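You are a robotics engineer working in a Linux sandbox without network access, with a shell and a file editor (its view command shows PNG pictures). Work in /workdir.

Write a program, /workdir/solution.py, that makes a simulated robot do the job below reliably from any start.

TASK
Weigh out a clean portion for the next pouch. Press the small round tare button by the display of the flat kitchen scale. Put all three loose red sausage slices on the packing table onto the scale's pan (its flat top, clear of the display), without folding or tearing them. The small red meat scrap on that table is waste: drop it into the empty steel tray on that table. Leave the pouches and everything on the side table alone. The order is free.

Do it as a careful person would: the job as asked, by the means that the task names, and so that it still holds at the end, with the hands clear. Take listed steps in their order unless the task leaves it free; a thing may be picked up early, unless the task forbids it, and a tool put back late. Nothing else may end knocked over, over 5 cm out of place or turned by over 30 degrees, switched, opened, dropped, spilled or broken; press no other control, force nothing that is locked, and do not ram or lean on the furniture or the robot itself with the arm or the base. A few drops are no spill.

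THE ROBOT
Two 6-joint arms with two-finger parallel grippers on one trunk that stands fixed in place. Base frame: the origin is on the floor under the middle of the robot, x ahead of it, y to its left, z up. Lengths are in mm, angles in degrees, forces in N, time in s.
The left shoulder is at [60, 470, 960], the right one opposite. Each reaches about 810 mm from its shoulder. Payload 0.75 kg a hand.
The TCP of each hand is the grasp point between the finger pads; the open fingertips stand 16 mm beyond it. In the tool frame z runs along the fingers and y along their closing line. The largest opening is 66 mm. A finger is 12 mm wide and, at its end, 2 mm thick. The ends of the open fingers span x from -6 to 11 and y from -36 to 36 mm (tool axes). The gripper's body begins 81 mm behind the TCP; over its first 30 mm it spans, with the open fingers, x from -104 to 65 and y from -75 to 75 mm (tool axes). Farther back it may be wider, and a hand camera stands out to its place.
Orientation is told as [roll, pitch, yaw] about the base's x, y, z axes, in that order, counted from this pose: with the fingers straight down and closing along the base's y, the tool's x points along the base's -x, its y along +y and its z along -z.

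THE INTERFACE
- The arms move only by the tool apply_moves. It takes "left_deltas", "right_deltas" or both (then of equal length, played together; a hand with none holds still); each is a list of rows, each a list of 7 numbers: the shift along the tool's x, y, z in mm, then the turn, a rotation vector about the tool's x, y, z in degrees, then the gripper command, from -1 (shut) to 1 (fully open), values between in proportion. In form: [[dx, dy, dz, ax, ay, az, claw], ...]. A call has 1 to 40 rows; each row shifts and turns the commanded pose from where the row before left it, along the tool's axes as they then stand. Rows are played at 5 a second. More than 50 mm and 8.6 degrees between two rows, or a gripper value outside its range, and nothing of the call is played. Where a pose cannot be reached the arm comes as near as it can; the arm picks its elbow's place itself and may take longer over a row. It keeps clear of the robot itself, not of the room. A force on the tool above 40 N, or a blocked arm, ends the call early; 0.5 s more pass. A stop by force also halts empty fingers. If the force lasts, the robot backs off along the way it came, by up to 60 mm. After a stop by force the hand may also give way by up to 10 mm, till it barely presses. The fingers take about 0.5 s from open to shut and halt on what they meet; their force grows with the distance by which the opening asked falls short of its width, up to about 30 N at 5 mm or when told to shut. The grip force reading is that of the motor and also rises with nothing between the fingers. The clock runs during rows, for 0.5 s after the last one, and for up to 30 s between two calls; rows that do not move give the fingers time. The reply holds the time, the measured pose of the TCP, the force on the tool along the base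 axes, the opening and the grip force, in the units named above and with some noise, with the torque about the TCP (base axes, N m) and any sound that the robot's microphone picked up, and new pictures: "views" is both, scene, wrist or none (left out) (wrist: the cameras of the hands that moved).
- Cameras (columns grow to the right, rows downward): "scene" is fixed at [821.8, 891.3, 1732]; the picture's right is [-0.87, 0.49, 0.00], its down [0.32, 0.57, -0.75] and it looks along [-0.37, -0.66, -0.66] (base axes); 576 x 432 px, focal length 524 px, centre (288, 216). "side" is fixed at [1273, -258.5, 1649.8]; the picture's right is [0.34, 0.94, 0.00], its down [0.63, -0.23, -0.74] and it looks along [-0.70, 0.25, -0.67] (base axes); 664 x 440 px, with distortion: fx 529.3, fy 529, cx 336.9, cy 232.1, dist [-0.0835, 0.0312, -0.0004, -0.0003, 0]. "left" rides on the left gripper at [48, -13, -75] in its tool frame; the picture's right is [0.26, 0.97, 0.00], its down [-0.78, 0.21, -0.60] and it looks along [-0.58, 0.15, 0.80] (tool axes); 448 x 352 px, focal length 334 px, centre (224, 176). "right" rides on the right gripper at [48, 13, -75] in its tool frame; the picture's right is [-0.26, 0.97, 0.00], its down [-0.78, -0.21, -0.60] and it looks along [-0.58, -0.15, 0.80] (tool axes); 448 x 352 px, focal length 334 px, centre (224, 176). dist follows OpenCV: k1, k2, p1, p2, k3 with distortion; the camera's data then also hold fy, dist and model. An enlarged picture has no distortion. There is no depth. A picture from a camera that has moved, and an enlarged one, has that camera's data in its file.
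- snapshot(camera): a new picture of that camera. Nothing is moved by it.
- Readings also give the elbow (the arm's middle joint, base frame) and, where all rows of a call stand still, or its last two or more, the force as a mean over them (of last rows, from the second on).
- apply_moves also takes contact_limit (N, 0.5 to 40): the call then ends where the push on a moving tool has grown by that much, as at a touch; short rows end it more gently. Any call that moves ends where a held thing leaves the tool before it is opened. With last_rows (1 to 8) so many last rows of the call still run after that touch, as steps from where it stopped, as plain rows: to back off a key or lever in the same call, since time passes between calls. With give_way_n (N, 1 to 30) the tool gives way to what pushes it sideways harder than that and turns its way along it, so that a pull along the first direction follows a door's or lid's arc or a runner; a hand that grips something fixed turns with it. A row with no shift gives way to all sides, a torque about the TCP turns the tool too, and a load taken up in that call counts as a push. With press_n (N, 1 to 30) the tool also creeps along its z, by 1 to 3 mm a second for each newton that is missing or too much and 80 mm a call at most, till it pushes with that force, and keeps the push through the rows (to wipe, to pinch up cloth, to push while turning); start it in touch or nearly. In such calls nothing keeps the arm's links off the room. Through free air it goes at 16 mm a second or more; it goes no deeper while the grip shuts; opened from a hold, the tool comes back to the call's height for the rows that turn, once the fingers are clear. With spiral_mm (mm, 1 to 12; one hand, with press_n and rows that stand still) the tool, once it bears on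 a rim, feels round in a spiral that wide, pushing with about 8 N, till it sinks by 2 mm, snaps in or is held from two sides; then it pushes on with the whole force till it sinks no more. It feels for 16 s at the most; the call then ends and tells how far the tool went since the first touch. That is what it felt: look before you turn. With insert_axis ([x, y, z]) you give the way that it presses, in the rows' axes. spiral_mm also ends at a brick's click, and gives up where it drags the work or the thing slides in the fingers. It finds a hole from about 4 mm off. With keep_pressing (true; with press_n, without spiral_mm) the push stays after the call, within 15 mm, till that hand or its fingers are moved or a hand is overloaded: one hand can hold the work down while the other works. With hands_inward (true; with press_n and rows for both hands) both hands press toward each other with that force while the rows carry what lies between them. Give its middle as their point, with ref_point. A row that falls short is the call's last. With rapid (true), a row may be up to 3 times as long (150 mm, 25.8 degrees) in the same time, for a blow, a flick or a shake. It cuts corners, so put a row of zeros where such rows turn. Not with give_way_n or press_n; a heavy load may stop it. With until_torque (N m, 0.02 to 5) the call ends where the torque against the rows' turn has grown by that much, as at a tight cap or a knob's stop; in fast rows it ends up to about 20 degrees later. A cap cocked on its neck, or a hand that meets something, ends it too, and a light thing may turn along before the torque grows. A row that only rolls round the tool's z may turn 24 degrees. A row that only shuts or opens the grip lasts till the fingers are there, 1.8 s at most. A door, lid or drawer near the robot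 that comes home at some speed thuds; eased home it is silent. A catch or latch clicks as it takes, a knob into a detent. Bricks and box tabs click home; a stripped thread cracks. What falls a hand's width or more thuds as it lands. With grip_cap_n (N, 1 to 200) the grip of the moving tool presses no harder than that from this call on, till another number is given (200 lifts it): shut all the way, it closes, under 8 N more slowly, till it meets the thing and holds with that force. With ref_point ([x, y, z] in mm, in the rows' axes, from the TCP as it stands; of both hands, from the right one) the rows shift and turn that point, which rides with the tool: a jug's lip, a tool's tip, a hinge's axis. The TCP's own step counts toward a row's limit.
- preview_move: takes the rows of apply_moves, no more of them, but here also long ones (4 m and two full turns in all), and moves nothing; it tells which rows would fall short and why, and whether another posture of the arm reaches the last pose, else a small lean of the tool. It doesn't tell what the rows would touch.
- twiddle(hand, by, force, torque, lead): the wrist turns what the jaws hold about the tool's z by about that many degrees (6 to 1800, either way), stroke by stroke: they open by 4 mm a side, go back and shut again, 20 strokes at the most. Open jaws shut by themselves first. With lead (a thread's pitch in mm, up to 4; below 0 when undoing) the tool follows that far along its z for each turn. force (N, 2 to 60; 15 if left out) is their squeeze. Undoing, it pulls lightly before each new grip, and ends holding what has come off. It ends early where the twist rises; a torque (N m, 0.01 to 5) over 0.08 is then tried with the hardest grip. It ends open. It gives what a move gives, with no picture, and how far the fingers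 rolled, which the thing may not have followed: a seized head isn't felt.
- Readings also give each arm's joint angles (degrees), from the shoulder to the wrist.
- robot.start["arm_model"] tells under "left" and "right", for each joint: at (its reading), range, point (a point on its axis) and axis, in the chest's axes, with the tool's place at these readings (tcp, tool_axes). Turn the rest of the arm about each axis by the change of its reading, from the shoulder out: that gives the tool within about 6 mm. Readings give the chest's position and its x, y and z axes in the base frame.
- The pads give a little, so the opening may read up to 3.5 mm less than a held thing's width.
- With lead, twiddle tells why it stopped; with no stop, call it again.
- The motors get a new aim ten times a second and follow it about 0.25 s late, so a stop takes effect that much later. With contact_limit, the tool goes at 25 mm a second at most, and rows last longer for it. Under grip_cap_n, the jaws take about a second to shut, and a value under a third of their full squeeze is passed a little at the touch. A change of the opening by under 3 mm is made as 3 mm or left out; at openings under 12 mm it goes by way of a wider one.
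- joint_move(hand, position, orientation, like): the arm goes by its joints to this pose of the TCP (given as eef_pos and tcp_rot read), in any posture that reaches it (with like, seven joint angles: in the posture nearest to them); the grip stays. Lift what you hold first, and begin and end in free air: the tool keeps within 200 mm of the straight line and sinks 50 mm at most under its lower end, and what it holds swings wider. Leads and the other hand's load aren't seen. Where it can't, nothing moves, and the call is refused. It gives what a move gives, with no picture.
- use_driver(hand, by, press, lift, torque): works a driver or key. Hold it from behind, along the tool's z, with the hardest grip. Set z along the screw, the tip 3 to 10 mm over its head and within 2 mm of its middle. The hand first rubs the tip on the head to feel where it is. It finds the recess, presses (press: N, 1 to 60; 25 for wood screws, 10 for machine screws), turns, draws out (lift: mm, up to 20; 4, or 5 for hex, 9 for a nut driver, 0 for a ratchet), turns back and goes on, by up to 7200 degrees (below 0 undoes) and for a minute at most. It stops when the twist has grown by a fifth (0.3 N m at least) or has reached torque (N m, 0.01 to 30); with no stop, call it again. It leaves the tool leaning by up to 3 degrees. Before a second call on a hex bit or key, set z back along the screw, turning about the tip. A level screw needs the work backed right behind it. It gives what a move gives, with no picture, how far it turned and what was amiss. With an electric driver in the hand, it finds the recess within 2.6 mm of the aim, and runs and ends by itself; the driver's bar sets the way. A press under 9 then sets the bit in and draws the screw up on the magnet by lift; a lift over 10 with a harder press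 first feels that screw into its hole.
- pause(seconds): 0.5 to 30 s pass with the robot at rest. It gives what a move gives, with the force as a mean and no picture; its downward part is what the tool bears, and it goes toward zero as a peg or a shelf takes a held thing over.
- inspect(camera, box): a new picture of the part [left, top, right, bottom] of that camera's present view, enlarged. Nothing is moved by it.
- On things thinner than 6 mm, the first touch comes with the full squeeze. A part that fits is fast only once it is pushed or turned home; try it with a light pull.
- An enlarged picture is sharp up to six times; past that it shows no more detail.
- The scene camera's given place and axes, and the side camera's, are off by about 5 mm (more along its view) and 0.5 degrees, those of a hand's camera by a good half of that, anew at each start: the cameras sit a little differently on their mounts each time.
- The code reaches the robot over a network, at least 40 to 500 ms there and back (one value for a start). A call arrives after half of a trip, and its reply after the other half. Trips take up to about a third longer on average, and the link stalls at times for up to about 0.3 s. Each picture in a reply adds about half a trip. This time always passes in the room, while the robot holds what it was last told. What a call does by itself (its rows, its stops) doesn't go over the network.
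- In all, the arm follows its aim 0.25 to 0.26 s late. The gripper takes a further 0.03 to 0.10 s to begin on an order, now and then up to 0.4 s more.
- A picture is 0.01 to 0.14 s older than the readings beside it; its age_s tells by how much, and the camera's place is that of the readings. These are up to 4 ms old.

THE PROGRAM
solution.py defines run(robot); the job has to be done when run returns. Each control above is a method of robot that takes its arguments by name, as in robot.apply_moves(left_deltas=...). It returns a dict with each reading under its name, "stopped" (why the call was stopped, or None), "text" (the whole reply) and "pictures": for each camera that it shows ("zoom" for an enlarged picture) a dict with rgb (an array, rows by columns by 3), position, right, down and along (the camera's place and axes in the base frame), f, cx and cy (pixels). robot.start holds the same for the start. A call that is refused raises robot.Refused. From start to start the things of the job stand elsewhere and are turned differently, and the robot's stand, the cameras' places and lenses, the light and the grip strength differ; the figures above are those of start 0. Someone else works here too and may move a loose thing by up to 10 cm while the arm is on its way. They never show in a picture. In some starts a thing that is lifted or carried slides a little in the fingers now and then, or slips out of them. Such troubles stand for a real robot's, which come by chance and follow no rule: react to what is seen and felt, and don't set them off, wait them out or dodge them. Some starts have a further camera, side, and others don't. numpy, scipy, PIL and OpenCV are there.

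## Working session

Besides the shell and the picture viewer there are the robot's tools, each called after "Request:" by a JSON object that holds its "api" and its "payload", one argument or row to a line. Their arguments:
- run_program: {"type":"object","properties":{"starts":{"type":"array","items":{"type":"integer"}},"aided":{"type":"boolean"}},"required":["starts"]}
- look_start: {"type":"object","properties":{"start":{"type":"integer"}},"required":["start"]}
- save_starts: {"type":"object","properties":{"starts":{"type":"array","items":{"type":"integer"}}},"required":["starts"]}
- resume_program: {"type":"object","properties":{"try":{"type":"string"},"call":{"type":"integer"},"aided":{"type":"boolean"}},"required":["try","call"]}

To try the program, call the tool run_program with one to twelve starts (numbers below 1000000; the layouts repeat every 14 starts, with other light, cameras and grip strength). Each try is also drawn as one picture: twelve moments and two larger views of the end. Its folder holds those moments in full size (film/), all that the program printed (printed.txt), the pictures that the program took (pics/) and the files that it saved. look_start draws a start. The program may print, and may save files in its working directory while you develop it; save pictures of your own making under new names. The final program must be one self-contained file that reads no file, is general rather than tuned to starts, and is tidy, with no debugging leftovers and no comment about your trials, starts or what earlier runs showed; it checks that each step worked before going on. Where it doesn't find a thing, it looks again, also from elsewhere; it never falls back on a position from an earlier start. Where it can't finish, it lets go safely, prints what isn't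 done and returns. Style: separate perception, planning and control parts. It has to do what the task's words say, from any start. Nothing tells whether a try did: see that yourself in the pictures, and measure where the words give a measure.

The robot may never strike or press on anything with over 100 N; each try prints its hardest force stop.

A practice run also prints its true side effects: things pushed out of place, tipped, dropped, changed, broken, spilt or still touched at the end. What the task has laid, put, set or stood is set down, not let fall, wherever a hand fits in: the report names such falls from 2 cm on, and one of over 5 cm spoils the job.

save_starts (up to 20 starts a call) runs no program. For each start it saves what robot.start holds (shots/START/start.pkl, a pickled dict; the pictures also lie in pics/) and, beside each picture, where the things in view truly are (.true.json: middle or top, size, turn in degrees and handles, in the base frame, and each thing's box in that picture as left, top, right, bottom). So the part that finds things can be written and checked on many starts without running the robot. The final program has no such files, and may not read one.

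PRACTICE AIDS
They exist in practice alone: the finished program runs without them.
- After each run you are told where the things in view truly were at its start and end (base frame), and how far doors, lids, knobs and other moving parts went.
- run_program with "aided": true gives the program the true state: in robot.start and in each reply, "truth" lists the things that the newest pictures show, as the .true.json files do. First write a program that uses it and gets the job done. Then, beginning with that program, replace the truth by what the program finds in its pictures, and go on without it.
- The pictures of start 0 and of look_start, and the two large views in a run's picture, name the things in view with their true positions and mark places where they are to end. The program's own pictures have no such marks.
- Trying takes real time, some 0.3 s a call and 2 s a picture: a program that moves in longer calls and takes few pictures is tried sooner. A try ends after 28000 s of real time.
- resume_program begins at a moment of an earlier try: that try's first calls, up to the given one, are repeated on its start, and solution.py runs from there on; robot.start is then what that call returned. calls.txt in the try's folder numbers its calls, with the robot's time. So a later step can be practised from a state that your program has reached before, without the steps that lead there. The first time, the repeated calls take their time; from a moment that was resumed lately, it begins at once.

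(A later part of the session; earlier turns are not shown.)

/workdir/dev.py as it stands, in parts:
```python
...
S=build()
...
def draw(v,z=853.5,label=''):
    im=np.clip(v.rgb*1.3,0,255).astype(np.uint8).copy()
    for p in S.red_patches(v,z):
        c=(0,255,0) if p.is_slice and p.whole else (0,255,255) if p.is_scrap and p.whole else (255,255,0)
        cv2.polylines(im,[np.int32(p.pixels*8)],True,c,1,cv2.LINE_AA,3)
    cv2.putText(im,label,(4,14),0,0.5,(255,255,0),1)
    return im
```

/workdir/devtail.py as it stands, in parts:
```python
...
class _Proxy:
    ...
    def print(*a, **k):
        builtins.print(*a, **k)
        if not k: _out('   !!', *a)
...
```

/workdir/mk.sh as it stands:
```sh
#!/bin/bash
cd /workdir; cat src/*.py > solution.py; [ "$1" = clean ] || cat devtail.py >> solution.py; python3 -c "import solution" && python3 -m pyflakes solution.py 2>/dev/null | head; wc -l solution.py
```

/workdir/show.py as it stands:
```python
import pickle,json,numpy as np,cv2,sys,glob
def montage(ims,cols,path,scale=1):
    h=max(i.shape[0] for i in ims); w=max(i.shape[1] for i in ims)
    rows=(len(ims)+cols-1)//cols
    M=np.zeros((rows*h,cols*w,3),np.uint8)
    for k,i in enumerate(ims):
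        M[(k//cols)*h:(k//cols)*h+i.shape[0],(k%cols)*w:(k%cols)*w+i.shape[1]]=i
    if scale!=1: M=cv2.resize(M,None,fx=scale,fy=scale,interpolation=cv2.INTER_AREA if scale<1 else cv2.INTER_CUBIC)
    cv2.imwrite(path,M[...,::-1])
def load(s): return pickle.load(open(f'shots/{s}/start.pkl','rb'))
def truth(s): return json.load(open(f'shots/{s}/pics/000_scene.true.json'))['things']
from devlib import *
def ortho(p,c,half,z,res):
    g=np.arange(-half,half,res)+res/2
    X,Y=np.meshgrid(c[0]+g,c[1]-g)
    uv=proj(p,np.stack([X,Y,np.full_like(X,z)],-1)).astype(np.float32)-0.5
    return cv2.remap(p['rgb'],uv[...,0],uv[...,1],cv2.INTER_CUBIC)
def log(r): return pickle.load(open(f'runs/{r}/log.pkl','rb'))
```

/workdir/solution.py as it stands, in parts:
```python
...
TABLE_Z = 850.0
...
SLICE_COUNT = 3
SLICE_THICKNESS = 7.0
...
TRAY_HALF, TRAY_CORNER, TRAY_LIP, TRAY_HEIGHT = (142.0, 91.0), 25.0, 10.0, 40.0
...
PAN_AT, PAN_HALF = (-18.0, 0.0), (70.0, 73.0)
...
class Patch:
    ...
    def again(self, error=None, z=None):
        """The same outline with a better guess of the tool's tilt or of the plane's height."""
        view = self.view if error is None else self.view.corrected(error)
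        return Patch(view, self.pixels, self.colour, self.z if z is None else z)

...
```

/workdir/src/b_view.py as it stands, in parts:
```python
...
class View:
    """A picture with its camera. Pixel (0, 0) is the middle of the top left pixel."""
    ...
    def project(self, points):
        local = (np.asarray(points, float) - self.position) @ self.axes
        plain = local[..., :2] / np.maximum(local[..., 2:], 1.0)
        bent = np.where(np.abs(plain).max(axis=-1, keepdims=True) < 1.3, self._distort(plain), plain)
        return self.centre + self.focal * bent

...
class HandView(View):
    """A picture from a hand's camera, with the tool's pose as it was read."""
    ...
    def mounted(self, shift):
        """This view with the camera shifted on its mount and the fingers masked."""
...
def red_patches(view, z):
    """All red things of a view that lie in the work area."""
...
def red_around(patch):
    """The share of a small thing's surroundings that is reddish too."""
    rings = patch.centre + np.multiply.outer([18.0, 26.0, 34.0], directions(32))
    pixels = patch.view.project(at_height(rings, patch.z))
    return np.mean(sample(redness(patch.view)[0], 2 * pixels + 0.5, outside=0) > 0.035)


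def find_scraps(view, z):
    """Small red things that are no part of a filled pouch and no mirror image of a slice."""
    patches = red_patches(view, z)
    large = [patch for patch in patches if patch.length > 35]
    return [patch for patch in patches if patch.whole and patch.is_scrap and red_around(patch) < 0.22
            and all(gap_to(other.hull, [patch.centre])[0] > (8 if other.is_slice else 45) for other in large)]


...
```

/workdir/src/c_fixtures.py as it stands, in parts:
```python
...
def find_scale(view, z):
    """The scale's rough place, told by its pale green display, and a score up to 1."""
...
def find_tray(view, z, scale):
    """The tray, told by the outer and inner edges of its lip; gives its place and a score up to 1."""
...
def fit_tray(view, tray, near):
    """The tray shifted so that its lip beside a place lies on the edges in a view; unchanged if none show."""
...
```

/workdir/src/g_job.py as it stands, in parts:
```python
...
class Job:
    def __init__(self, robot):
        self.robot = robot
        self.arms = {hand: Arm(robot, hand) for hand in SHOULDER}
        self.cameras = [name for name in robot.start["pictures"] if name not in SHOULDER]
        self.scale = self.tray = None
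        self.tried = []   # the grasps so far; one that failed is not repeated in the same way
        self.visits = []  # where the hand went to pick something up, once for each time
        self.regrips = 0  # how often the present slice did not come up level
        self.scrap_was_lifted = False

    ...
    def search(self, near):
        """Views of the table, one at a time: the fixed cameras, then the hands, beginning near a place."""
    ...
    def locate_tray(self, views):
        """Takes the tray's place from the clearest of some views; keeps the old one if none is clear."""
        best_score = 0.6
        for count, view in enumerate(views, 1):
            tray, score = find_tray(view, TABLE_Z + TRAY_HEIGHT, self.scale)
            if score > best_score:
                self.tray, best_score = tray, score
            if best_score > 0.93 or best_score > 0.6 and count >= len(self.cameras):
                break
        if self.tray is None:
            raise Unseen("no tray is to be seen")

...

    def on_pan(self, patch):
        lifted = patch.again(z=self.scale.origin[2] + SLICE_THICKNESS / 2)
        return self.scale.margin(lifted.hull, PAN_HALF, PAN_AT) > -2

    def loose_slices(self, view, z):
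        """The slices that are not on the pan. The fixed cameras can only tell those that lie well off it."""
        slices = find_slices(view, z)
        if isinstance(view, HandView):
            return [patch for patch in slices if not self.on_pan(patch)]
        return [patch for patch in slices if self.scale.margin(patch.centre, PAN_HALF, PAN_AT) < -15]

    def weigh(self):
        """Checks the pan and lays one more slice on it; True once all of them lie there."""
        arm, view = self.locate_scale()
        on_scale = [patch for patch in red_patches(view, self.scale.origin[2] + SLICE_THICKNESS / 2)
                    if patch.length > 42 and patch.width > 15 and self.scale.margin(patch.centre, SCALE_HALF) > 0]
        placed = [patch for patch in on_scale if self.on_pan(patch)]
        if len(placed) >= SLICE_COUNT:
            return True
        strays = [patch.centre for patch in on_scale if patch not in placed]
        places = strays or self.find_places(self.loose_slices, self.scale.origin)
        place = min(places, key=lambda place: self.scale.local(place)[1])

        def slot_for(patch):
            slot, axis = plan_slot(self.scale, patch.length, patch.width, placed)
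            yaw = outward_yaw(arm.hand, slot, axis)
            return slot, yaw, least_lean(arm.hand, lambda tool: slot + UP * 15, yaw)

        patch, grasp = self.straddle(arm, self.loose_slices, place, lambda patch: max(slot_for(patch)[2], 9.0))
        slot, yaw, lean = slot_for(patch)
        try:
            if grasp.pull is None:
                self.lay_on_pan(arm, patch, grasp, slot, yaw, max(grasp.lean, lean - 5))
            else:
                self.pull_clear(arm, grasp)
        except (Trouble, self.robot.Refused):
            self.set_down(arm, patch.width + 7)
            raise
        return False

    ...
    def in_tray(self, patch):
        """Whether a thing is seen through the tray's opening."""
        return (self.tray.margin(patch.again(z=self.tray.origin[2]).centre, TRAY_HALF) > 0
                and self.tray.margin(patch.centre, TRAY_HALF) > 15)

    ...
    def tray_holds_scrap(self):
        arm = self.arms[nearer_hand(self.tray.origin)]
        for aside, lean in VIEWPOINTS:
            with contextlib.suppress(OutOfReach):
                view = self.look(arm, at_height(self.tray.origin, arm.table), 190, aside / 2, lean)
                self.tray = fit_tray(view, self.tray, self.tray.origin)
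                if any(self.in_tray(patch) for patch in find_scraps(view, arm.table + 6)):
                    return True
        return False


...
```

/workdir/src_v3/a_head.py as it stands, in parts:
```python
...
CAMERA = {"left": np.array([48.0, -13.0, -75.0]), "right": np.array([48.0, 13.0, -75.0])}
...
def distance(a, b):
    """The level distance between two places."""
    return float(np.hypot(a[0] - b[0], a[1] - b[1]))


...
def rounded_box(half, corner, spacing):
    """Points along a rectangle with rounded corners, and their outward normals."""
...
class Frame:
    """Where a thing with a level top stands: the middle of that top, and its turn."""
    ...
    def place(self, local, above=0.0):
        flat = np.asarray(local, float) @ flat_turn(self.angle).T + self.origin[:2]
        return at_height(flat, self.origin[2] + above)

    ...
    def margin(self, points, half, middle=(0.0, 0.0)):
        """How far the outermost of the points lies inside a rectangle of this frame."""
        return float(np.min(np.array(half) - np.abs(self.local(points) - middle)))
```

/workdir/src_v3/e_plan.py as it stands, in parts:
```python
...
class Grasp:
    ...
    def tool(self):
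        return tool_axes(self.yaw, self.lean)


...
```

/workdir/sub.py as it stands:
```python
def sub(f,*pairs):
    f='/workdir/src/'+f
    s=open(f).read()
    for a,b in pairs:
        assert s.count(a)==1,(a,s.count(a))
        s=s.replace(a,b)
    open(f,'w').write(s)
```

View /workdir/v/a.png

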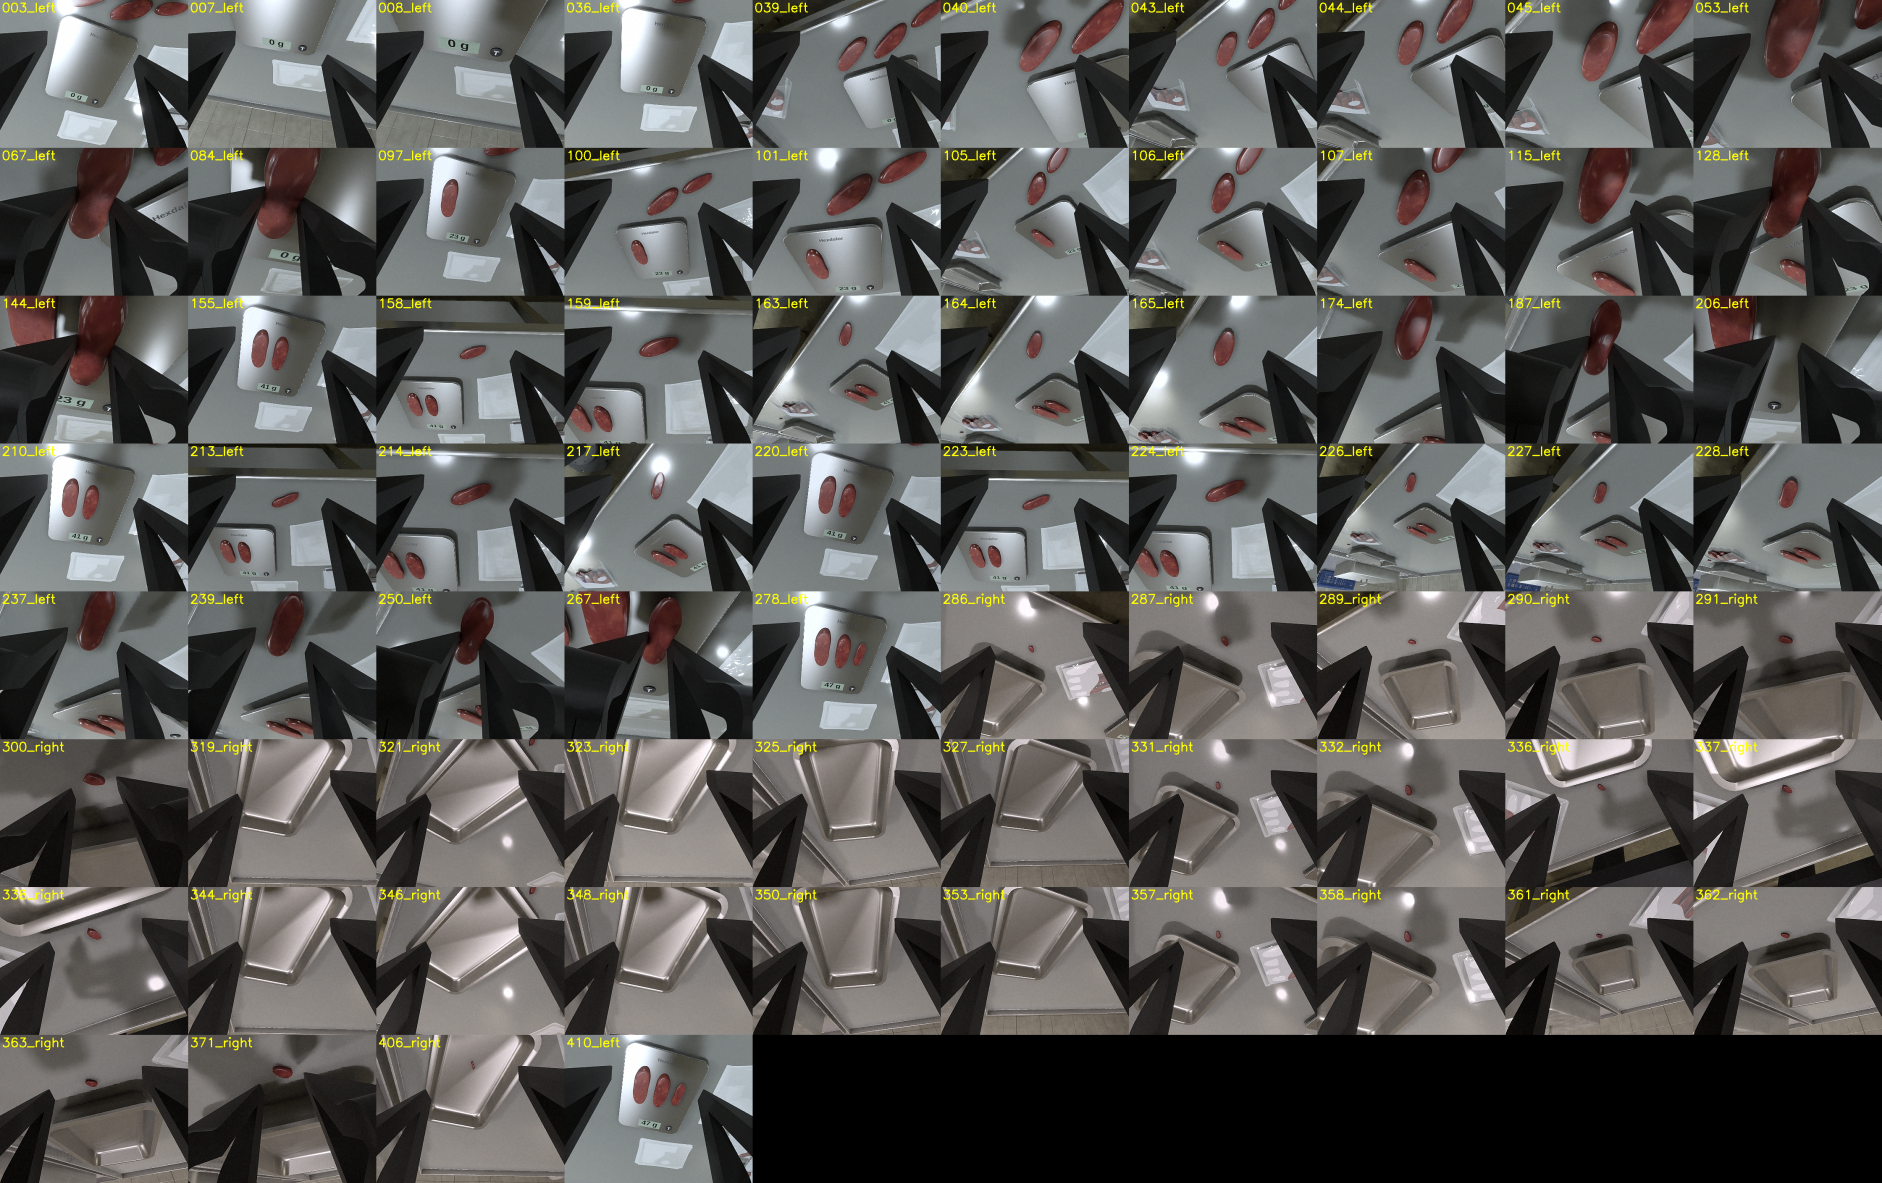

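```bash
cd /workdir && cat > t_p.py <<'EOF'
from dev import *
AR=np.array([[-0.26,0.97,0],[-0.78,-0.21,-0.60],[-0.58,-0.15,0.80]]).T
U,_,Vt=np.linalg.svd(AR); AR=U@Vt
def rview(f):
    p=json.load(open(f)); p['rgb']=cv2.imread(f[:-4]+'png')[...,::-1]
    ax=np.array([p['right'],p['down'],p['along']]).T; tool=ax@AR.T
    return S.HandView(p,np.array(p['position'])-tool@S.CAMERA['right'],tool,66.).mounted(np.zeros(3))
if __name__=='__main__':
  for n in (331,332,336,337,338,357,358,361,362,363):
    v=rview(f'runs/021_start105/pics/{n}_right.json')
    print(n,v.position,[(p.centre,round(p.length),round(p.width),round(p.colour,3),p.whole,round(S.red_around(p),2)) for p in S.red_patches(v,852.5) if p.centre[1]<-120], len(S.find_scraps(v,852.5)))
EOF
python3 t_p.py; grep -n "" runs/021_start105/calls.txt | sed -n '296,318p' | cut -c1-100 | head -5
```

```text
331 [ 300.8 -239.9 1110.1] [(array([ 427.9, -215.5]), 16, 10, np.float32(0.191), True, np.float64(0.0))] 1
332 [ 335.4 -232.2 1026.7] [(array([ 426.5, -210.3]), 16, 9, np.float32(0.246), True, np.float64(0.0))] 1
336 [ 465.2 -245.8 1127.3] [(array([ 429.7, -216.1]), 17, 9, np.float32(0.246), True, np.float64(0.0))] 1
337 [ 460.9 -238.3 1063.4] [(array([ 429.6, -213.7]), 18, 9, np.float32(0.265), True, np.float64(0.0))] 1
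338 [ 451.  -228.  1012.4] [(array([ 430.1, -210.9]), 18, 9, np.float32(0.276), True, np.float64(0.0))] 1
357 [ 300.6 -238.4 1110.7] [(array([ 427.9, -215.1]), 16, 9, np.float32(0.188), True, np.float64(0.0))] 1
358 [ 338.6 -229.1 1027. ] [(array([ 426.9, -210.5]), 17, 10, np.float32(0.232), True, np.float64(0.0))] 1
361 [ 197.4 -111.2 1098.1] [(array([ 447.4, -217.1]), 18, 13, np.float32(0.268), True, np.float64(0.0))] 1
362 [ 266.8 -130.5 1032.3] [(array([ 439.7, -212.7]), 17, 12, np.float32(0.292), True, np.float64(0.0))] 1
363 [ 312.  -149.   979.4] [(array([ 435.2, -208.9]), 17, 12, np.float32(0.309), True, np.float64(0.0))] 1
296:296 345.0 s apply_moves
297:297 346.6 s apply_moves
298:298 348.1 s apply_moves
299:299 349.1 s apply_moves
300:300 354.2 s apply_moves
```

```bash
cd /workdir && ls runs/021_start105/pics | grep -v json | sed -n '/^3[0-4]/p' | tr '\n' ' '; cat > t_tr.py <<'EOF'
from t_p import *
def fview(f):
    p=json.load(open(f)); p['rgb']=cv2.imread(f[:-4]+'png')[...,::-1]; return S.View(p)
d='runs/021_start105/pics/'
for f in sorted(glob.glob(d+'3[0-4]*_s*.json')):
    t,s=S.find_tray(fview(f),890.,None); print(f[-14:],t.origin,t.angle,round(s,2))
tray=S.Frame(np.array([584.,-239,890]),169.); ims=[]
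for n in (319,321,323,325,327,338):
    v=rview(d+f'{n}_right.json'); old=tray
    if n<330: tray=S.fit_tray(v,tray,tray.origin)
    print(n,tray.origin)
    im=draw(v,856,str(n))
    for t,c in((old,(0,0,255)),(tray,(255,0,255))):
        for q in v.project(t.place(S.rounded_box(S.TRAY_HALF,S.TRAY_CORNER,8)[0])): cv2.circle(im,(int(q[0]),int(q[1])),1,c,-1)
    ims.append(im)
montage(ims,3,'v/a.png',1)
EOF
python3 t_tr.py
```

```text
300_right.png 316_scene.png 317_side.png 319_right.png 321_right.png 323_right.png 325_right.png 327_right.png 328_scene.png 329_side.png 331_right.png 332_right.png 336_right.png 337_right.png 338_right.png 340_scene.png 341_side.png 344_right.png 346_right.png 348_right.png 316_scene.json [ 581.7 -255.6  890. ] 168.0 0.79
/317_side.json [ 581.2 -243.2  890. ] 168.0 0.93
328_scene.json [ 577.5 -253.9  890. ] 171.0 0.77
/329_side.json [ 579.4 -242.1  890. ] 171.0 0.96
340_scene.json [ 581.7 -255.6  890. ] 168.0 0.79
/341_side.json [ 579.4 -242.1  890. ] 171.0 0.96
319 [ 573.5 -255.5  890. ]
321 [ 576.5 -258.5  890. ]
323 [ 573.5 -255.5  890. ]
325 [ 584. -248.  890.]
327 [ 573.5 -243.5  890. ]
338 [ 573.5 -243.5  890. ]
```

View /workdir/v/a.png

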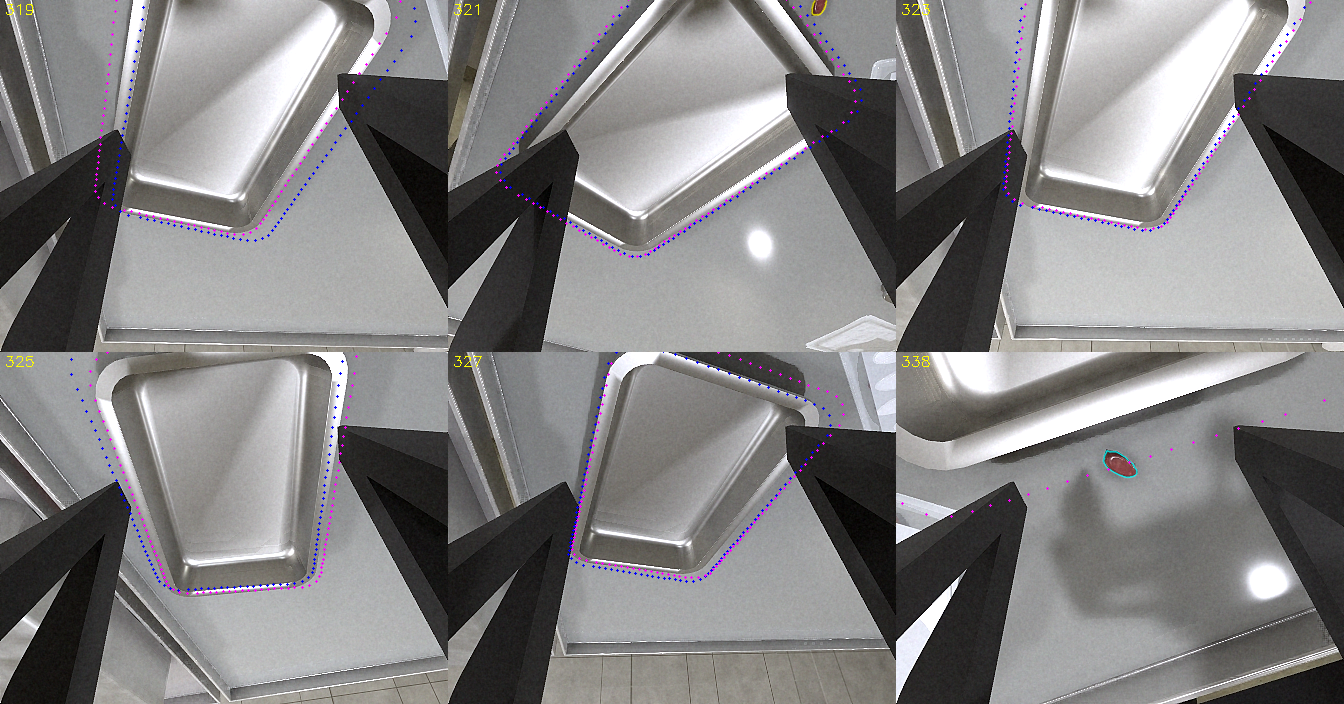

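```bash
cd /workdir && cat > t_tr2.py <<'EOF'
from t_p import *
def fview(f):
    p=json.load(open(f)); p['rgb']=cv2.imread(f[:-4]+'png')[...,::-1]; return S.View(p)
for r in sorted(sys.argv[1:],key=lambda r:int(r.split('start')[1])):
    fs=sorted(glob.glob(r+'/pics/*.json')); rs=[f for f in fs if f.endswith('right.json') and not f.split('/')[-1].startswith('000')]
    first=rs[0]; fixed=[f for f in fs if ('scene' in f or 'side' in f)]
    tray=None; out=[]
    for f in fs:
        if f in fixed and f>=[g for g in fixed if g<first][-3:][0]:
            v=fview(f); t,s=S.find_tray(v,890.,None)
            if s>0.6 and (tray is None or 'scene' in f): tray=t
            if tray is None or f>rs[0]: continue
        elif f in rs: v=rview(f)
        else: continue
        for p in S.find_scraps(v,852.5):
            if p.centre[1]>-120: continue
            ft=S.fit_tray(v,tray,p.centre)
            out.append(f"{'F' if f in fixed else ''}{tray.margin(p.centre,S.TRAY_HALF):.0f}/{ft.margin(p.centre,S.TRAY_HALF):.0f}")
    print(r[5:],' '.join(out))
EOF
time python3 t_tr2.py runs/020_start* runs/021_start*
```

```text
020_start98 F-49/-52 F-49/-52 F-49/-52 -52/-49 -49/-40 -56/-53 -54/-54 -51/-43 -47/-18 -449/-449
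020_start99 F-29/-41 -40/-26 -33/-24 -43/-24 -36/-23 -30/-15 -27/-18 -426/-426
020_start100 F-65/-63 F-64/-63 F-65/-63 -59/-61 -63/-32 -58/-48 -62/-45 -65/-37 -68/-33 78/72
020_start101 F-68/-78 -70/-68 -69/-58 -68/-69 -68/-69 -69/-58 -69/-55 78/83
020_start102 F-66/-100 F-66/-100 F-66/-100 -63/-56 -63/-53 -59/-32 -60/-48 -62/-47 -64/-27 86/90
020_start103 F-55/-53 F-55/-53 F-55/-53 -68/-44 -67/-35 -70/-44 -69/-43 -68/-34 -68/-35 81/70
020_start104 F-199/-199 F-193/-193 F-190/-190 -191/-191 -193/-193 -189/-189 -190/-190 -192/-192 -195/-195 86/86
021_start105 F-53/-48 F-42/-53 F-49/-48 -31/-34 -32/-34 -23/-34 -26/-26 -28/-25 -29/-23 -12/-18 -14/-16 -10/-20 -10/-22 -10/-22 -12/-18 -14/-17 8/28 -1/27 -6/28 -10/-12 91/89
021_start106 F-139/-139 F-140/-140 F-139/-139 -126/-126 -122/-122 -125/-125 -121/-121 -118/-118 -116/-116 85/65
021_start107 F-68/-63 F-58/-60 F-61/-58 -50/-29 -50/-27 -52/-55 -52/-58 -51/-41 -51/-51 67/68
021_start108 F-23/-27 F-23/-27 -9/-12 -14/-12 4/-12 -4/-13 -12/17 -16/11 75/76
021_start109 F-124/-132 F-124/-132 F-124/-132 -103/-91 -108/-127 -114/-114 -107/-125 -110/-117 -114/-77 -117/-117 -112/-121 -118/-118 -108/-129 -112/-88 -117/-80 -121/-121 -442/-442
021_start110 F-129/-122 -127/-110 -125/-110 -128/-110 -126/-110 -125/-109 -124/-124 88/86
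021_start111 F-104/-100 F-104/-100 F-104/-100 -106/-98 -103/-63 -106/-88 -104/-68 -102/-61 -102/-102 -413/-413
real	0m59.529s
user	1m2.324s
sys	0m4.720s
```

```bash
cd /workdir && cat > t_tr3.py <<'EOF'
from t_p import *
def fview(f):
    p=json.load(open(f)); p['rgb']=cv2.imread(f[:-4]+'png')[...,::-1]; return S.View(p)
for r in sorted(sys.argv[1:],key=lambda r:int(r.split('start')[1])):
    fs=sorted(glob.glob(r+'/pics/*.json')); rs=[f for f in fs if f.endswith('right.json') and not f.split('/')[-1].startswith('000')]
    sc,_=S.find_scale(fview(r+'/pics/000_scene.json'),868.)
    fixed=[f for f in fs if ('scene' in f or 'side' in f)]; out=[]
    for f in [g for g in fixed if g<rs[0]][-3:]+[g for g in fixed if g>rs[0]]:
        v=fview(f); t,s=S.find_tray(v,890.,sc); t0,s0=S.find_tray(v,890.,None)
        out.append(f"{f.split('_')[-1][:2]}({t.origin[0]:.0f},{t.origin[1]:.0f}){s:.2f}"+('*' if S.distance(t.origin,t0.origin)>5 else ''))
    print(r[9:],' '.join(out))
EOF
time python3 t_tr3.py runs/020_start* runs/021_start*
```

```text
start98 sc(596,-343)0.97 sc(596,-343)0.97 sc(596,-343)0.96 sc(596,-343)0.97 sc(592,-344)0.79 si(589,-332)0.79 sc(592,-377)0.74* si(598,-332)0.71
start99 sc(487,-262)0.94 sc(487,-262)0.94 si(487,-269)0.99 sc(490,-260)0.93 si(487,-269)0.99 sc(484,-263)0.62* si(484,-269)0.74 sc(505,-257)0.71* si(484,-269)0.76
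start100 sc(530,-287)0.95 sc(530,-287)0.96 sc(530,-287)0.94 sc(528,-288)0.94 sc(516,-290)0.87 si(523,-267)0.76 sc(522,-292)0.85 si(553,-262)0.72
start101 sc(623,-227)0.99 sc(623,-227)0.99 si(631,-218)0.93 sc(626,-219)0.75 si(631,-218)0.92 sc(620,-228)0.88 si(631,-213)0.80 sc(618,-229)0.85 si(632,-219)0.73
start102 sc(590,-239)0.96 sc(590,-239)0.95 sc(590,-239)0.96 sc(590,-239)0.96 sc(598,-238)0.84 si(568,-239)0.78 sc(581,-236)0.78 si(574,-243)0.76
start103 sc(557,-249)0.96 sc(557,-249)0.96 sc(557,-249)0.96 sc(559,-250)0.95 sc(552,-250)0.78 si(537,-220)0.77 sc(555,-249)0.79 si(538,-223)0.72
start104 si(653,-243)0.95 sc(659,-257)0.98 sc(656,-257)0.98 sc(656,-257)0.98 sc(657,-262)0.77 si(660,-237)0.86 sc(663,-259)0.88 si(655,-241)0.77
start105 sc(582,-256)0.76 si(579,-242)0.97 sc(577,-254)0.76 sc(582,-256)0.79 si(581,-243)0.93 sc(577,-254)0.77 si(579,-242)0.96 sc(582,-256)0.79 si(579,-242)0.96 sc(577,-254)0.77 si(579,-242)0.96 sc(582,-256)0.77 si(579,-242)0.96 sc(582,-256)0.76 si(578,-248)0.75 sc(582,-256)0.70 si(579,-245)0.76
start106 sc(614,-256)0.97 sc(614,-256)0.97 sc(614,-256)0.97 sc(614,-256)0.97 sc(615,-262)0.87 si(616,-241)0.75* sc(614,-260)0.81 si(615,-246)0.66*
start107 sc(592,-251)0.92 si(594,-270)0.97 sc(591,-253)0.93 sc(589,-251)0.93 si(594,-270)0.97 sc(592,-251)0.83 si(391,-288)0.74 sc(591,-253)0.75 si(588,-259)0.69
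start108 sc(541,-230)0.91 si(541,-227)0.97 sc(541,-230)0.91 sc(541,-230)0.92 si(541,-227)0.97 sc(544,-230)0.82 si(541,-224)0.85 sc(544,-230)0.83 si(533,-187)0.72
start109 sc(635,-297)0.98 sc(635,-297)0.98 sc(635,-297)0.98 sc(638,-298)0.98 sc(638,-298)0.98 si(645,-306)0.91 sc(635,-297)0.98 sc(634,-297)0.64* si(646,-303)0.77 sc(643,-293)0.62* si(638,-308)0.77
start110 sc(619,-300)0.94 sc(619,-300)0.94 si(614,-311)0.98 sc(619,-300)0.93 sc(619,-307)0.77 si(608,-313)0.86 sc(618,-303)0.75 si(605,-314)0.77
start111 sc(613,-267)0.99 sc(613,-267)0.99 sc(613,-267)0.99 sc(613,-267)0.99 sc(613,-267)0.56* si(600,-249)0.82 sc(616,-268)0.60* si(603,-250)0.62
real	1m57.873s
user	2m6.278s
sys	0m5.312s
```

```bash
cd /workdir && python3 - <<'EOF'
import glob,re,numpy as np
for f in sorted(glob.glob('runs/01[5-9]_start*/out.txt')):
    T=[]
    for l in open(f):
        m=re.search(r'find_tray \(Frame\[\s*([-\d.]+)\s+([-\d.]+)\s+[-\d.]+\s*\] ([-\d.]+) ([\d.]+)',l)
        if m: T.append([float(x) for x in m.groups()])
    if not T: continue
    T=np.array(T); b=T[T[:,3].argmax()]
    d=np.hypot(*(T[:,:2]-b[:2]).T)
    print(f[5:-8],' '.join(f'{x:.0f}:{s:.2f}' for x,s in zip(d,T[:,3])))
EOF
```

```text
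015_start11 3:0.96 0:0.97 6:0.96 7:0.96 14:0.67 45:0.71
015_start12 32:0.92 0:0.98 32:0.92 0:0.98 26:0.79 14:0.74
015_start13 0:0.97 0:0.97 182:0.63 43:0.75
015_start4 0:0.95 0:0.96 8:0.76 14:0.78
015_start5 0:0.99 26:0.77 20:0.92 3:0.77 15:0.75
015_start6 9:0.92 0:0.98 9:0.93 4:0.98 3:0.74 7:0.74
015_start8 0:0.98 0:0.98 4:0.83 27:0.80
015_start9 0:0.96 0:0.94 14:0.71 12:0.84
016_start34 0:0.99 0:0.99 4:0.80 13:0.73
016_start35 0:0.98 4:0.95 9:0.73 7:0.76
016_start36 0:0.89 6:0.88 4:0.71 15:0.74
016_start37 0:0.95 0:0.95 4:0.76 2:0.69
016_start38 0:0.87 3:0.87 3:0.78 9:0.71
016_start39 0:0.97 0:0.95 0:0.84 4:0.63
016_start42 0:0.99 81:0.99 79:0.87 78:0.86
016_start45 0:0.94 0:0.94 3:0.84 4:0.82
018_start42 0:0.99 81:0.99 79:0.87 77:0.86
019_start40 0:0.92 0:0.93 0:0.93 7:0.71 5:0.75
019_start41 0:0.98 6:0.98 7:0.75 7:0.70
019_start43 0:0.99 8:0.85 8:0.60 3:0.68
019_start44 0:0.93 0:0.93 3:0.80 6:0.76
019_start46 0:0.96 0:0.96 3:0.85 3:0.81
019_start47 0:0.83 4:0.78 3:0.71 6:0.70
019_start53 1:0.96 0:0.97 1:0.97 2:0.81 7:0.78
019_start56 0:0.98 49:0.81 54:0.82 58:0.76
```

```bash
cd /workdir && cp solution.py good_020.py.txt && rm -rf src_v4 && cp -r src src_v4 && cat > /tmp/ed.py <<'EOF'
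import sys; sys.path.insert(0,'/workdir')
from sub import sub
sub('g_job.py',
('''        self.scale = self.tray = None
''','''        self.scale = self.tray = None
        self.tray_score = 0.0  # how clearly the tray showed where it is taken to be
'''),
('''        best_score = 0.6
        for count, view in enumerate(views, 1):
            tray, score = find_tray(view, TABLE_Z + TRAY_HEIGHT, self.scale)
            if score > best_score:
                self.tray, best_score = tray, score
            if best_score > 0.93 or best_score > 0.6 and count >= len(self.cameras):
                break
        if self.tray is None:
''','''        best, best_score = None, 0.6
        for count, view in enumerate(views, 1):
            tray, score = find_tray(view, TABLE_Z + TRAY_HEIGHT, self.scale)
            if score > best_score:
                best, best_score = tray, score
            if best_score > 0.93 or best is not None and count >= len(self.cameras):
                break
        # A poorer view than before, as with an arm in the way, counts only if it shows the tray pushed aside.
        if best is not None and (best_score > self.tray_score - 0.05
                                 or 40 < distance(best.origin, self.tray.origin) < 130):
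            self.tray, self.tray_score = best, best_score
        if self.tray is None:
'''),
('''    def on_pan(self, patch):
        lifted = patch.again(z=self.scale.origin[2] + SLICE_THICKNESS / 2)
        return self.scale.margin(lifted.hull, PAN_HALF, PAN_AT) > -2

    def loose_slices(self, view, z):
        """The slices that are not on the pan. The fixed cameras can only tell those that lie well off it."""
''','''    def pan_margin(self, patch):
        """How far the whole of a slice lies inside the pan's edge."""
        lifted = patch.again(z=self.scale.origin[2] + SLICE_THICKNESS / 2)
        return self.scale.margin(lifted.hull, PAN_HALF, PAN_AT)

    def loose_slices(self, view, z):
        """The slices that are not clearly on the pan. The fixed cameras can only tell those that lie well off it."""
'''),
('if not self.on_pan(patch)]','if self.pan_margin(patch) < 8]'),
('if self.on_pan(patch)]','if self.pan_margin(patch) > 0.5]'),
('self.tray.margin(patch.centre, TRAY_HALF) > 15)','self.tray.margin(patch.centre, TRAY_HALF) > 20)'),
('''                self.tray = fit_tray(view, self.tray, self.tray.origin)
''',''))
EOF
python3 /tmp/ed.py && ./mk.sh clean && awk 'length>120{print FNR": "length}' solution.py; grep -n "on_pan\b" solution.py
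```

```text
1416 solution.py
1294:                self.lay_on_pan(arm, patch, grasp, slot, yaw, max(grasp.lean, lean - 5))
1310:    def lay_on_pan(self, arm, patch, grasp, slot, yaw, lean):
```

Request:
{"api": "run_program", "payload": {
  "starts": [105,106],
  "aided": false
}}

```text
start 105: the program ran to its end; ended at 289 s after 249 calls; force stops 0; side effects: none; picture: runs/022_start105/film.png
truly, at the start (base frame, mm): kitchen scale tare button middle [631.0, 335.0, 869.0], slid to -0.0 (shut 0.0, open 2.0); loose sausage slice middle [388.0, 240.0, 855.0]; kitchen scale pan top [527.0, 280.0, 868.0], turned 90.0 degrees; loose sausage slice middle [389.0, 320.0, 854.0]; loose sausage slice middle [360.0, 390.0, 853.0]; sausage scrap middle [409.0, -196.0, 852.0], turned -134.0 degrees; steel tray middle [584.0, -239.0, 870.0], turned 169.0 degrees; slice of the part-filled pouch middle [400.0, -61.0, 861.0]; slice of the part-filled pouch middle [426.0, -46.0, 862.0]; part-filled pouch middle [418.0, -18.0, 861.0]; slice of the part-filled pouch middle [428.0, -28.0, 854.0]; slice of the part-filled pouch middle [445.0, -25.0, 862.0]; slice of the part-filled pouch middle [451.0, -5.0, 854.0]; slice of the part-filled pouch middle [462.0, -1.0, 861.0]; sealed sausage pack middle [598.0, 758.0, 865.0], turned -173.0 degrees; sealed sausage pack middle [595.0, 845.0, 894.0], turned 4.0 degrees
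truly, at the end (base frame, mm): kitchen scale tare button middle [631.0, 335.0, 869.0], slid to -0.0 (shut 0.0, open 2.0); loose sausage slice middle [525.0, 237.0, 873.0]; kitchen scale pan top [527.0, 280.0, 868.0], turned 90.0 degrees; loose sausage slice middle [522.0, 282.0, 872.0]; loose sausage slice middle [525.0, 320.0, 871.0]; sausage scrap middle [554.0, -236.0, 857.0], turned -155.0 degrees; steel tray middle [584.0, -239.0, 870.0], turned 169.0 degrees; slice of the part-filled pouch middle [400.0, -61.0, 861.0]; slice of the part-filled pouch middle [426.0, -46.0, 862.0]; part-filled pouch middle [418.0, -18.0, 861.0]; slice of the part-filled pouch middle [445.0, -25.0, 862.0]; slice of the part-filled pouch middle [462.0, -1.0, 861.0]; sealed sausage pack middle [598.0, 758.0, 865.0], turned -173.0 degrees; sealed sausage pack middle [595.0, 845.0, 894.0], turned 4.0 degrees; top pouch of the fan middle [494.0, 502.0, 852.0]; lower pouch of the fan middle [497.0, 499.0, 850.0]
truly, parts that move: kitchen scale tare button slides from 0 (shut) to 2 (open) mm: -0 at the start, -0 to 2 on the way, -0 at the end
Done: tared, three slices on the pan, scrap in the tray.

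start 106: the program ran to its end; ended at 373 s after 329 calls; force stops 0; side effects: none; picture: runs/022_start106/film.png
truly, at the start (base frame, mm): kitchen scale tare button middle [631.0, 335.0, 869.0], slid to -0.0 (shut 0.0, open 2.0); loose sausage slice middle [388.0, 240.0, 855.0]; kitchen scale pan top [527.0, 280.0, 868.0], turned 90.0 degrees; loose sausage slice middle [389.0, 320.0, 854.0]; loose sausage slice middle [360.0, 390.0, 853.0]; sausage scrap middle [334.0, -157.0, 852.0], turned -154.0 degrees; steel tray middle [617.0, -242.0, 870.0], turned 10.0 degrees; slice of the part-filled pouch middle [400.0, -61.0, 861.0]; slice of the part-filled pouch middle [426.0, -46.0, 862.0]; part-filled pouch middle [418.0, -18.0, 861.0]; slice of the part-filled pouch middle [428.0, -28.0, 854.0]; slice of the part-filled pouch middle [445.0, -25.0, 862.0]; slice of the part-filled pouch middle [462.0, -1.0, 861.0]; sealed sausage pack middle [595.0, 845.0, 894.0], turned 4.0 degrees; sealed sausage pack middle [598.0, 758.0, 865.0], turned -173.0 degrees; top pouch of the fan middle [494.0, 502.0, 852.0]
truly, at the end (base frame, mm): kitchen scale tare button middle [631.0, 335.0, 869.0], slid to -0.0 (shut 0.0, open 2.0); loose sausage slice middle [523.0, 240.0, 873.0]; kitchen scale pan top [527.0, 279.0, 868.0], turned 90.0 degrees; loose sausage slice middle [524.0, 290.0, 872.0]; loose sausage slice middle [525.0, 332.0, 871.0]; sausage scrap middle [583.0, -263.0, 857.0], turned -153.0 degrees; steel tray middle [617.0, -242.0, 870.0], turned 10.0 degrees; slice of the part-filled pouch middle [400.0, -61.0, 861.0]; slice of the part-filled pouch middle [426.0, -46.0, 862.0]; part-filled pouch middle [418.0, -18.0, 861.0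]; slice of the part-filled pouch middle [428.0, -28.0, 854.0]; slice of the part-filled pouch middle [445.0, -25.0, 862.0]; slice of the part-filled pouch middle [462.0, -1.0, 861.0]; sealed sausage pack middle [595.0, 845.0, 894.0], turned 4.0 degrees; sealed sausage pack middle [598.0, 758.0, 865.0], turned -173.0 degrees; sealed sausage pack middle [669.0, 802.0, 950.0], turned -2.0 degrees
truly, parts that move: kitchen scale tare button slides from 0 (shut) to 2 (open) mm: -0 at the start, -0 to 2 on the way, -0 at the end
slices: the thing is not where it was seen
slices: the thing is not where it was seen
slices: the thing is not where it was seen
slices: the thing is not where it was seen
Done: tared, three slices on the pan, scrap in the tray.
```

```bash
cd /workdir && cat > strip.py <<'EOF'
from show import *
r,h=sys.argv[1],sys.argv[2]; a,b=(int(x) for x in sys.argv[3:5]) if len(sys.argv)>3 else (1,9999)
fs=[f for f in sorted(glob.glob(f'runs/{r}/pics/*{h}.png')) if a<=int(f.split('/')[-1][:3])<=b]
ims=[]
for f in fs:
    im=cv2.imread(f)[...,::-1].copy()
    cv2.putText(im,f.split('/')[-1][:-4],(4,28),0,1.0,(255,255,0),2); ims.append(im)
cols=10 if len(ims)>40 else 7 if len(ims)>20 else 5
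montage(ims,cols,'v/a.png',4.0/cols)
EOF
python3 strip.py 022_start106 left
```

```text
(no output)
```

View /workdir/v/a.png

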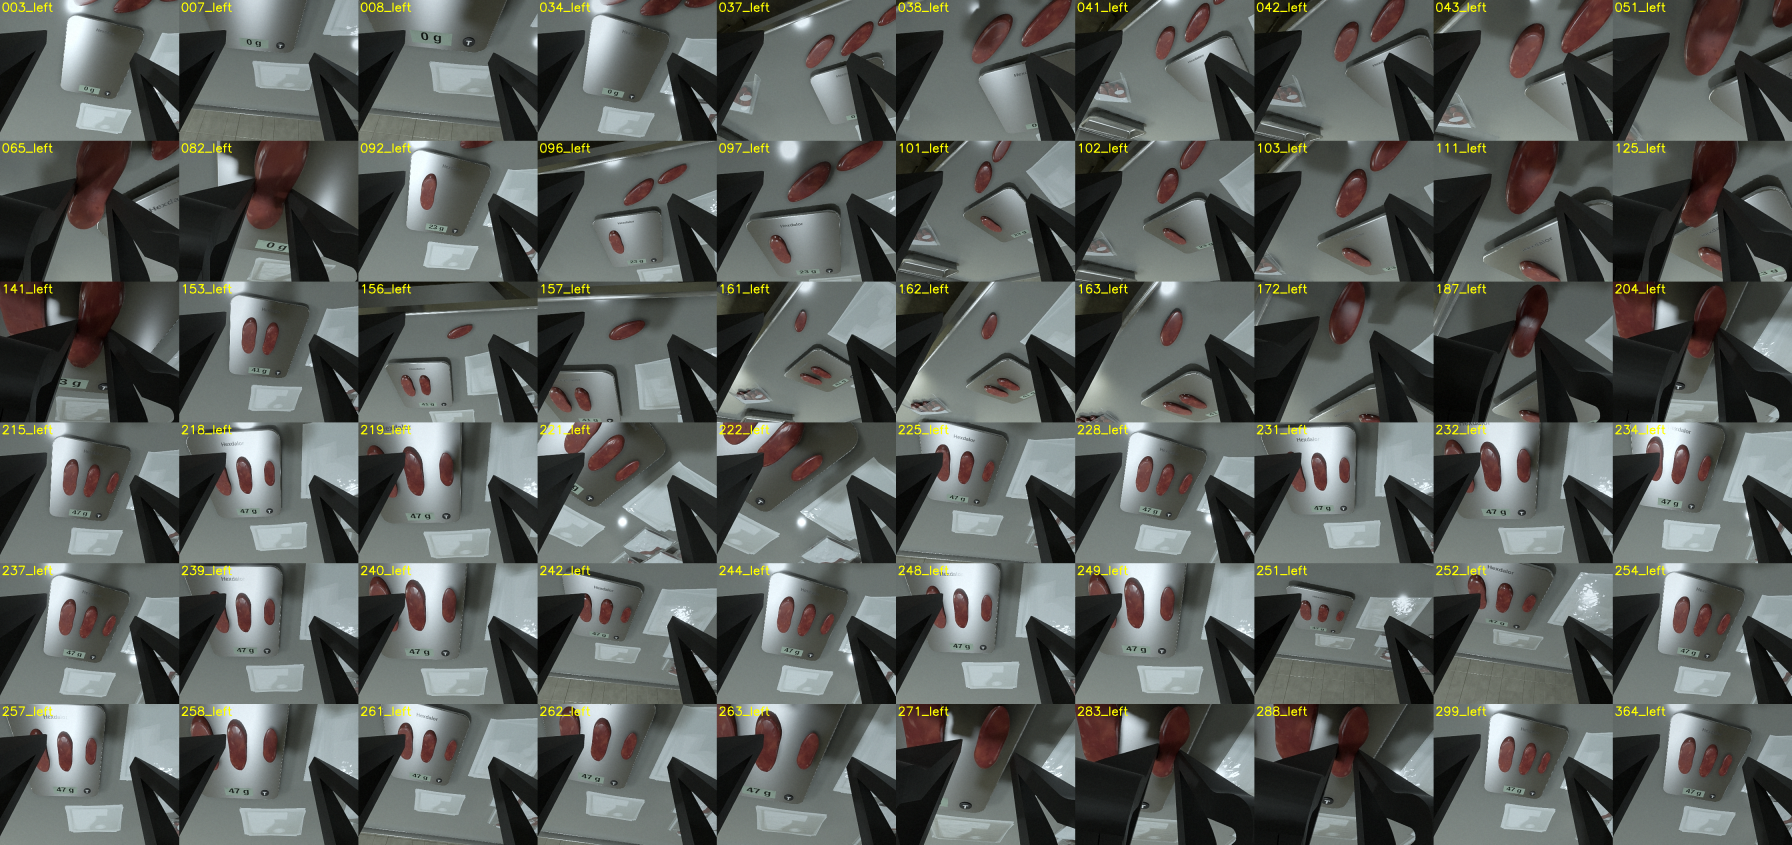

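```bash
cd /workdir && cat > /tmp/ed.py <<'EOF'
import sys; sys.path.insert(0,'/workdir')
from sub import sub
sub('g_job.py',
('''        self.tried = []   # the grasps''','''        self.placed = []  # the slices that lay wholly on the pan at the last look
        self.tried = []   # the grasps'''),
('''    def pan_margin(self, patch):
        """How far the whole of a slice lies inside the pan's edge."""
        lifted = patch.again(z=self.scale.origin[2] + SLICE_THICKNESS / 2)
        return self.scale.margin(lifted.hull, PAN_HALF, PAN_AT)

    def loose_slices(self, view, z):
        """The slices that are not clearly on the pan. The fixed cameras can only tell those that lie well off it."""
''','''    def is_placed(self, patch):
        return any(distance(patch.again(z=other.z).centre, other.centre) < 20 for other in self.placed)

    def loose_slices(self, view, z):
        """The slices that are still to be placed. The fixed cameras can only tell those well off the pan."""
'''),
('if self.pan_margin(patch) < 8]','if not self.is_placed(patch)]'),
('''        placed = [patch for patch in on_scale if self.pan_margin(patch) > 0.5]
        if len(placed) >= SLICE_COUNT:
            return True
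        strays = [patch.centre for patch in on_scale if patch not in placed]
''','''        self.placed = [patch for patch in on_scale if self.scale.margin(patch.hull, PAN_HALF, PAN_AT) > 0]
        if len(self.placed) >= SLICE_COUNT:
            return True
        strays = [patch.centre for patch in on_scale if patch not in self.placed]
'''),
('patch.width, placed)','patch.width, self.placed)'))
EOF
python3 /tmp/ed.py && sed -n '/--- Slices ---/,/return False/p' src/g_job.py && ./mk.sh && grep -n "^PROVOKE" solution.py
```

```text
    # --- Slices ---

    def is_placed(self, patch):
        return any(distance(patch.again(z=other.z).centre, other.centre) < 20 for other in self.placed)

    def loose_slices(self, view, z):
        """The slices that are still to be placed. The fixed cameras can only tell those well off the pan."""
        slices = find_slices(view, z)
        if isinstance(view, HandView):
            return [patch for patch in slices if not self.is_placed(patch)]
        return [patch for patch in slices if self.scale.margin(patch.centre, PAN_HALF, PAN_AT) < -15]

    def weigh(self):
        """Checks the pan and lays one more slice on it; True once all of them lie there."""
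        arm, view = self.locate_scale()
        on_scale = [patch for patch in red_patches(view, self.scale.origin[2] + SLICE_THICKNESS / 2)
                    if patch.length > 42 and patch.width > 15 and self.scale.margin(patch.centre, SCALE_HALF) > 0]
        self.placed = [patch for patch in on_scale if self.scale.margin(patch.hull, PAN_HALF, PAN_AT) > 0]
        if len(self.placed) >= SLICE_COUNT:
            return True
        strays = [patch.centre for patch in on_scale if patch not in self.placed]
        places = strays or self.find_places(self.loose_slices, self.scale.origin)
        place = min(places, key=lambda place: self.scale.local(place)[1])

        def slot_for(patch):
            slot, axis = plan_slot(self.scale, patch.length, patch.width, self.placed)
            yaw = outward_yaw(arm.hand, slot, axis)
            return slot, yaw, least_lean(arm.hand, lambda tool: slot + UP * 15, yaw)

        patch, grasp = self.straddle(arm, self.loose_slices, place, lambda patch: max(slot_for(patch)[2], 9.0))
        slot, yaw, lean = slot_for(patch)
        try:
            if grasp.pull is None:
                self.lay_on_pan(arm, patch, grasp, slot, yaw, max(grasp.lean, lean - 5))
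            else:
                self.pull_clear(arm, grasp)
        except (Trouble, self.robot.Refused):
            self.set_down(arm, patch.width + 7)
            raise
        return False
1490 solution.py
1456:PROVOKE = True
```

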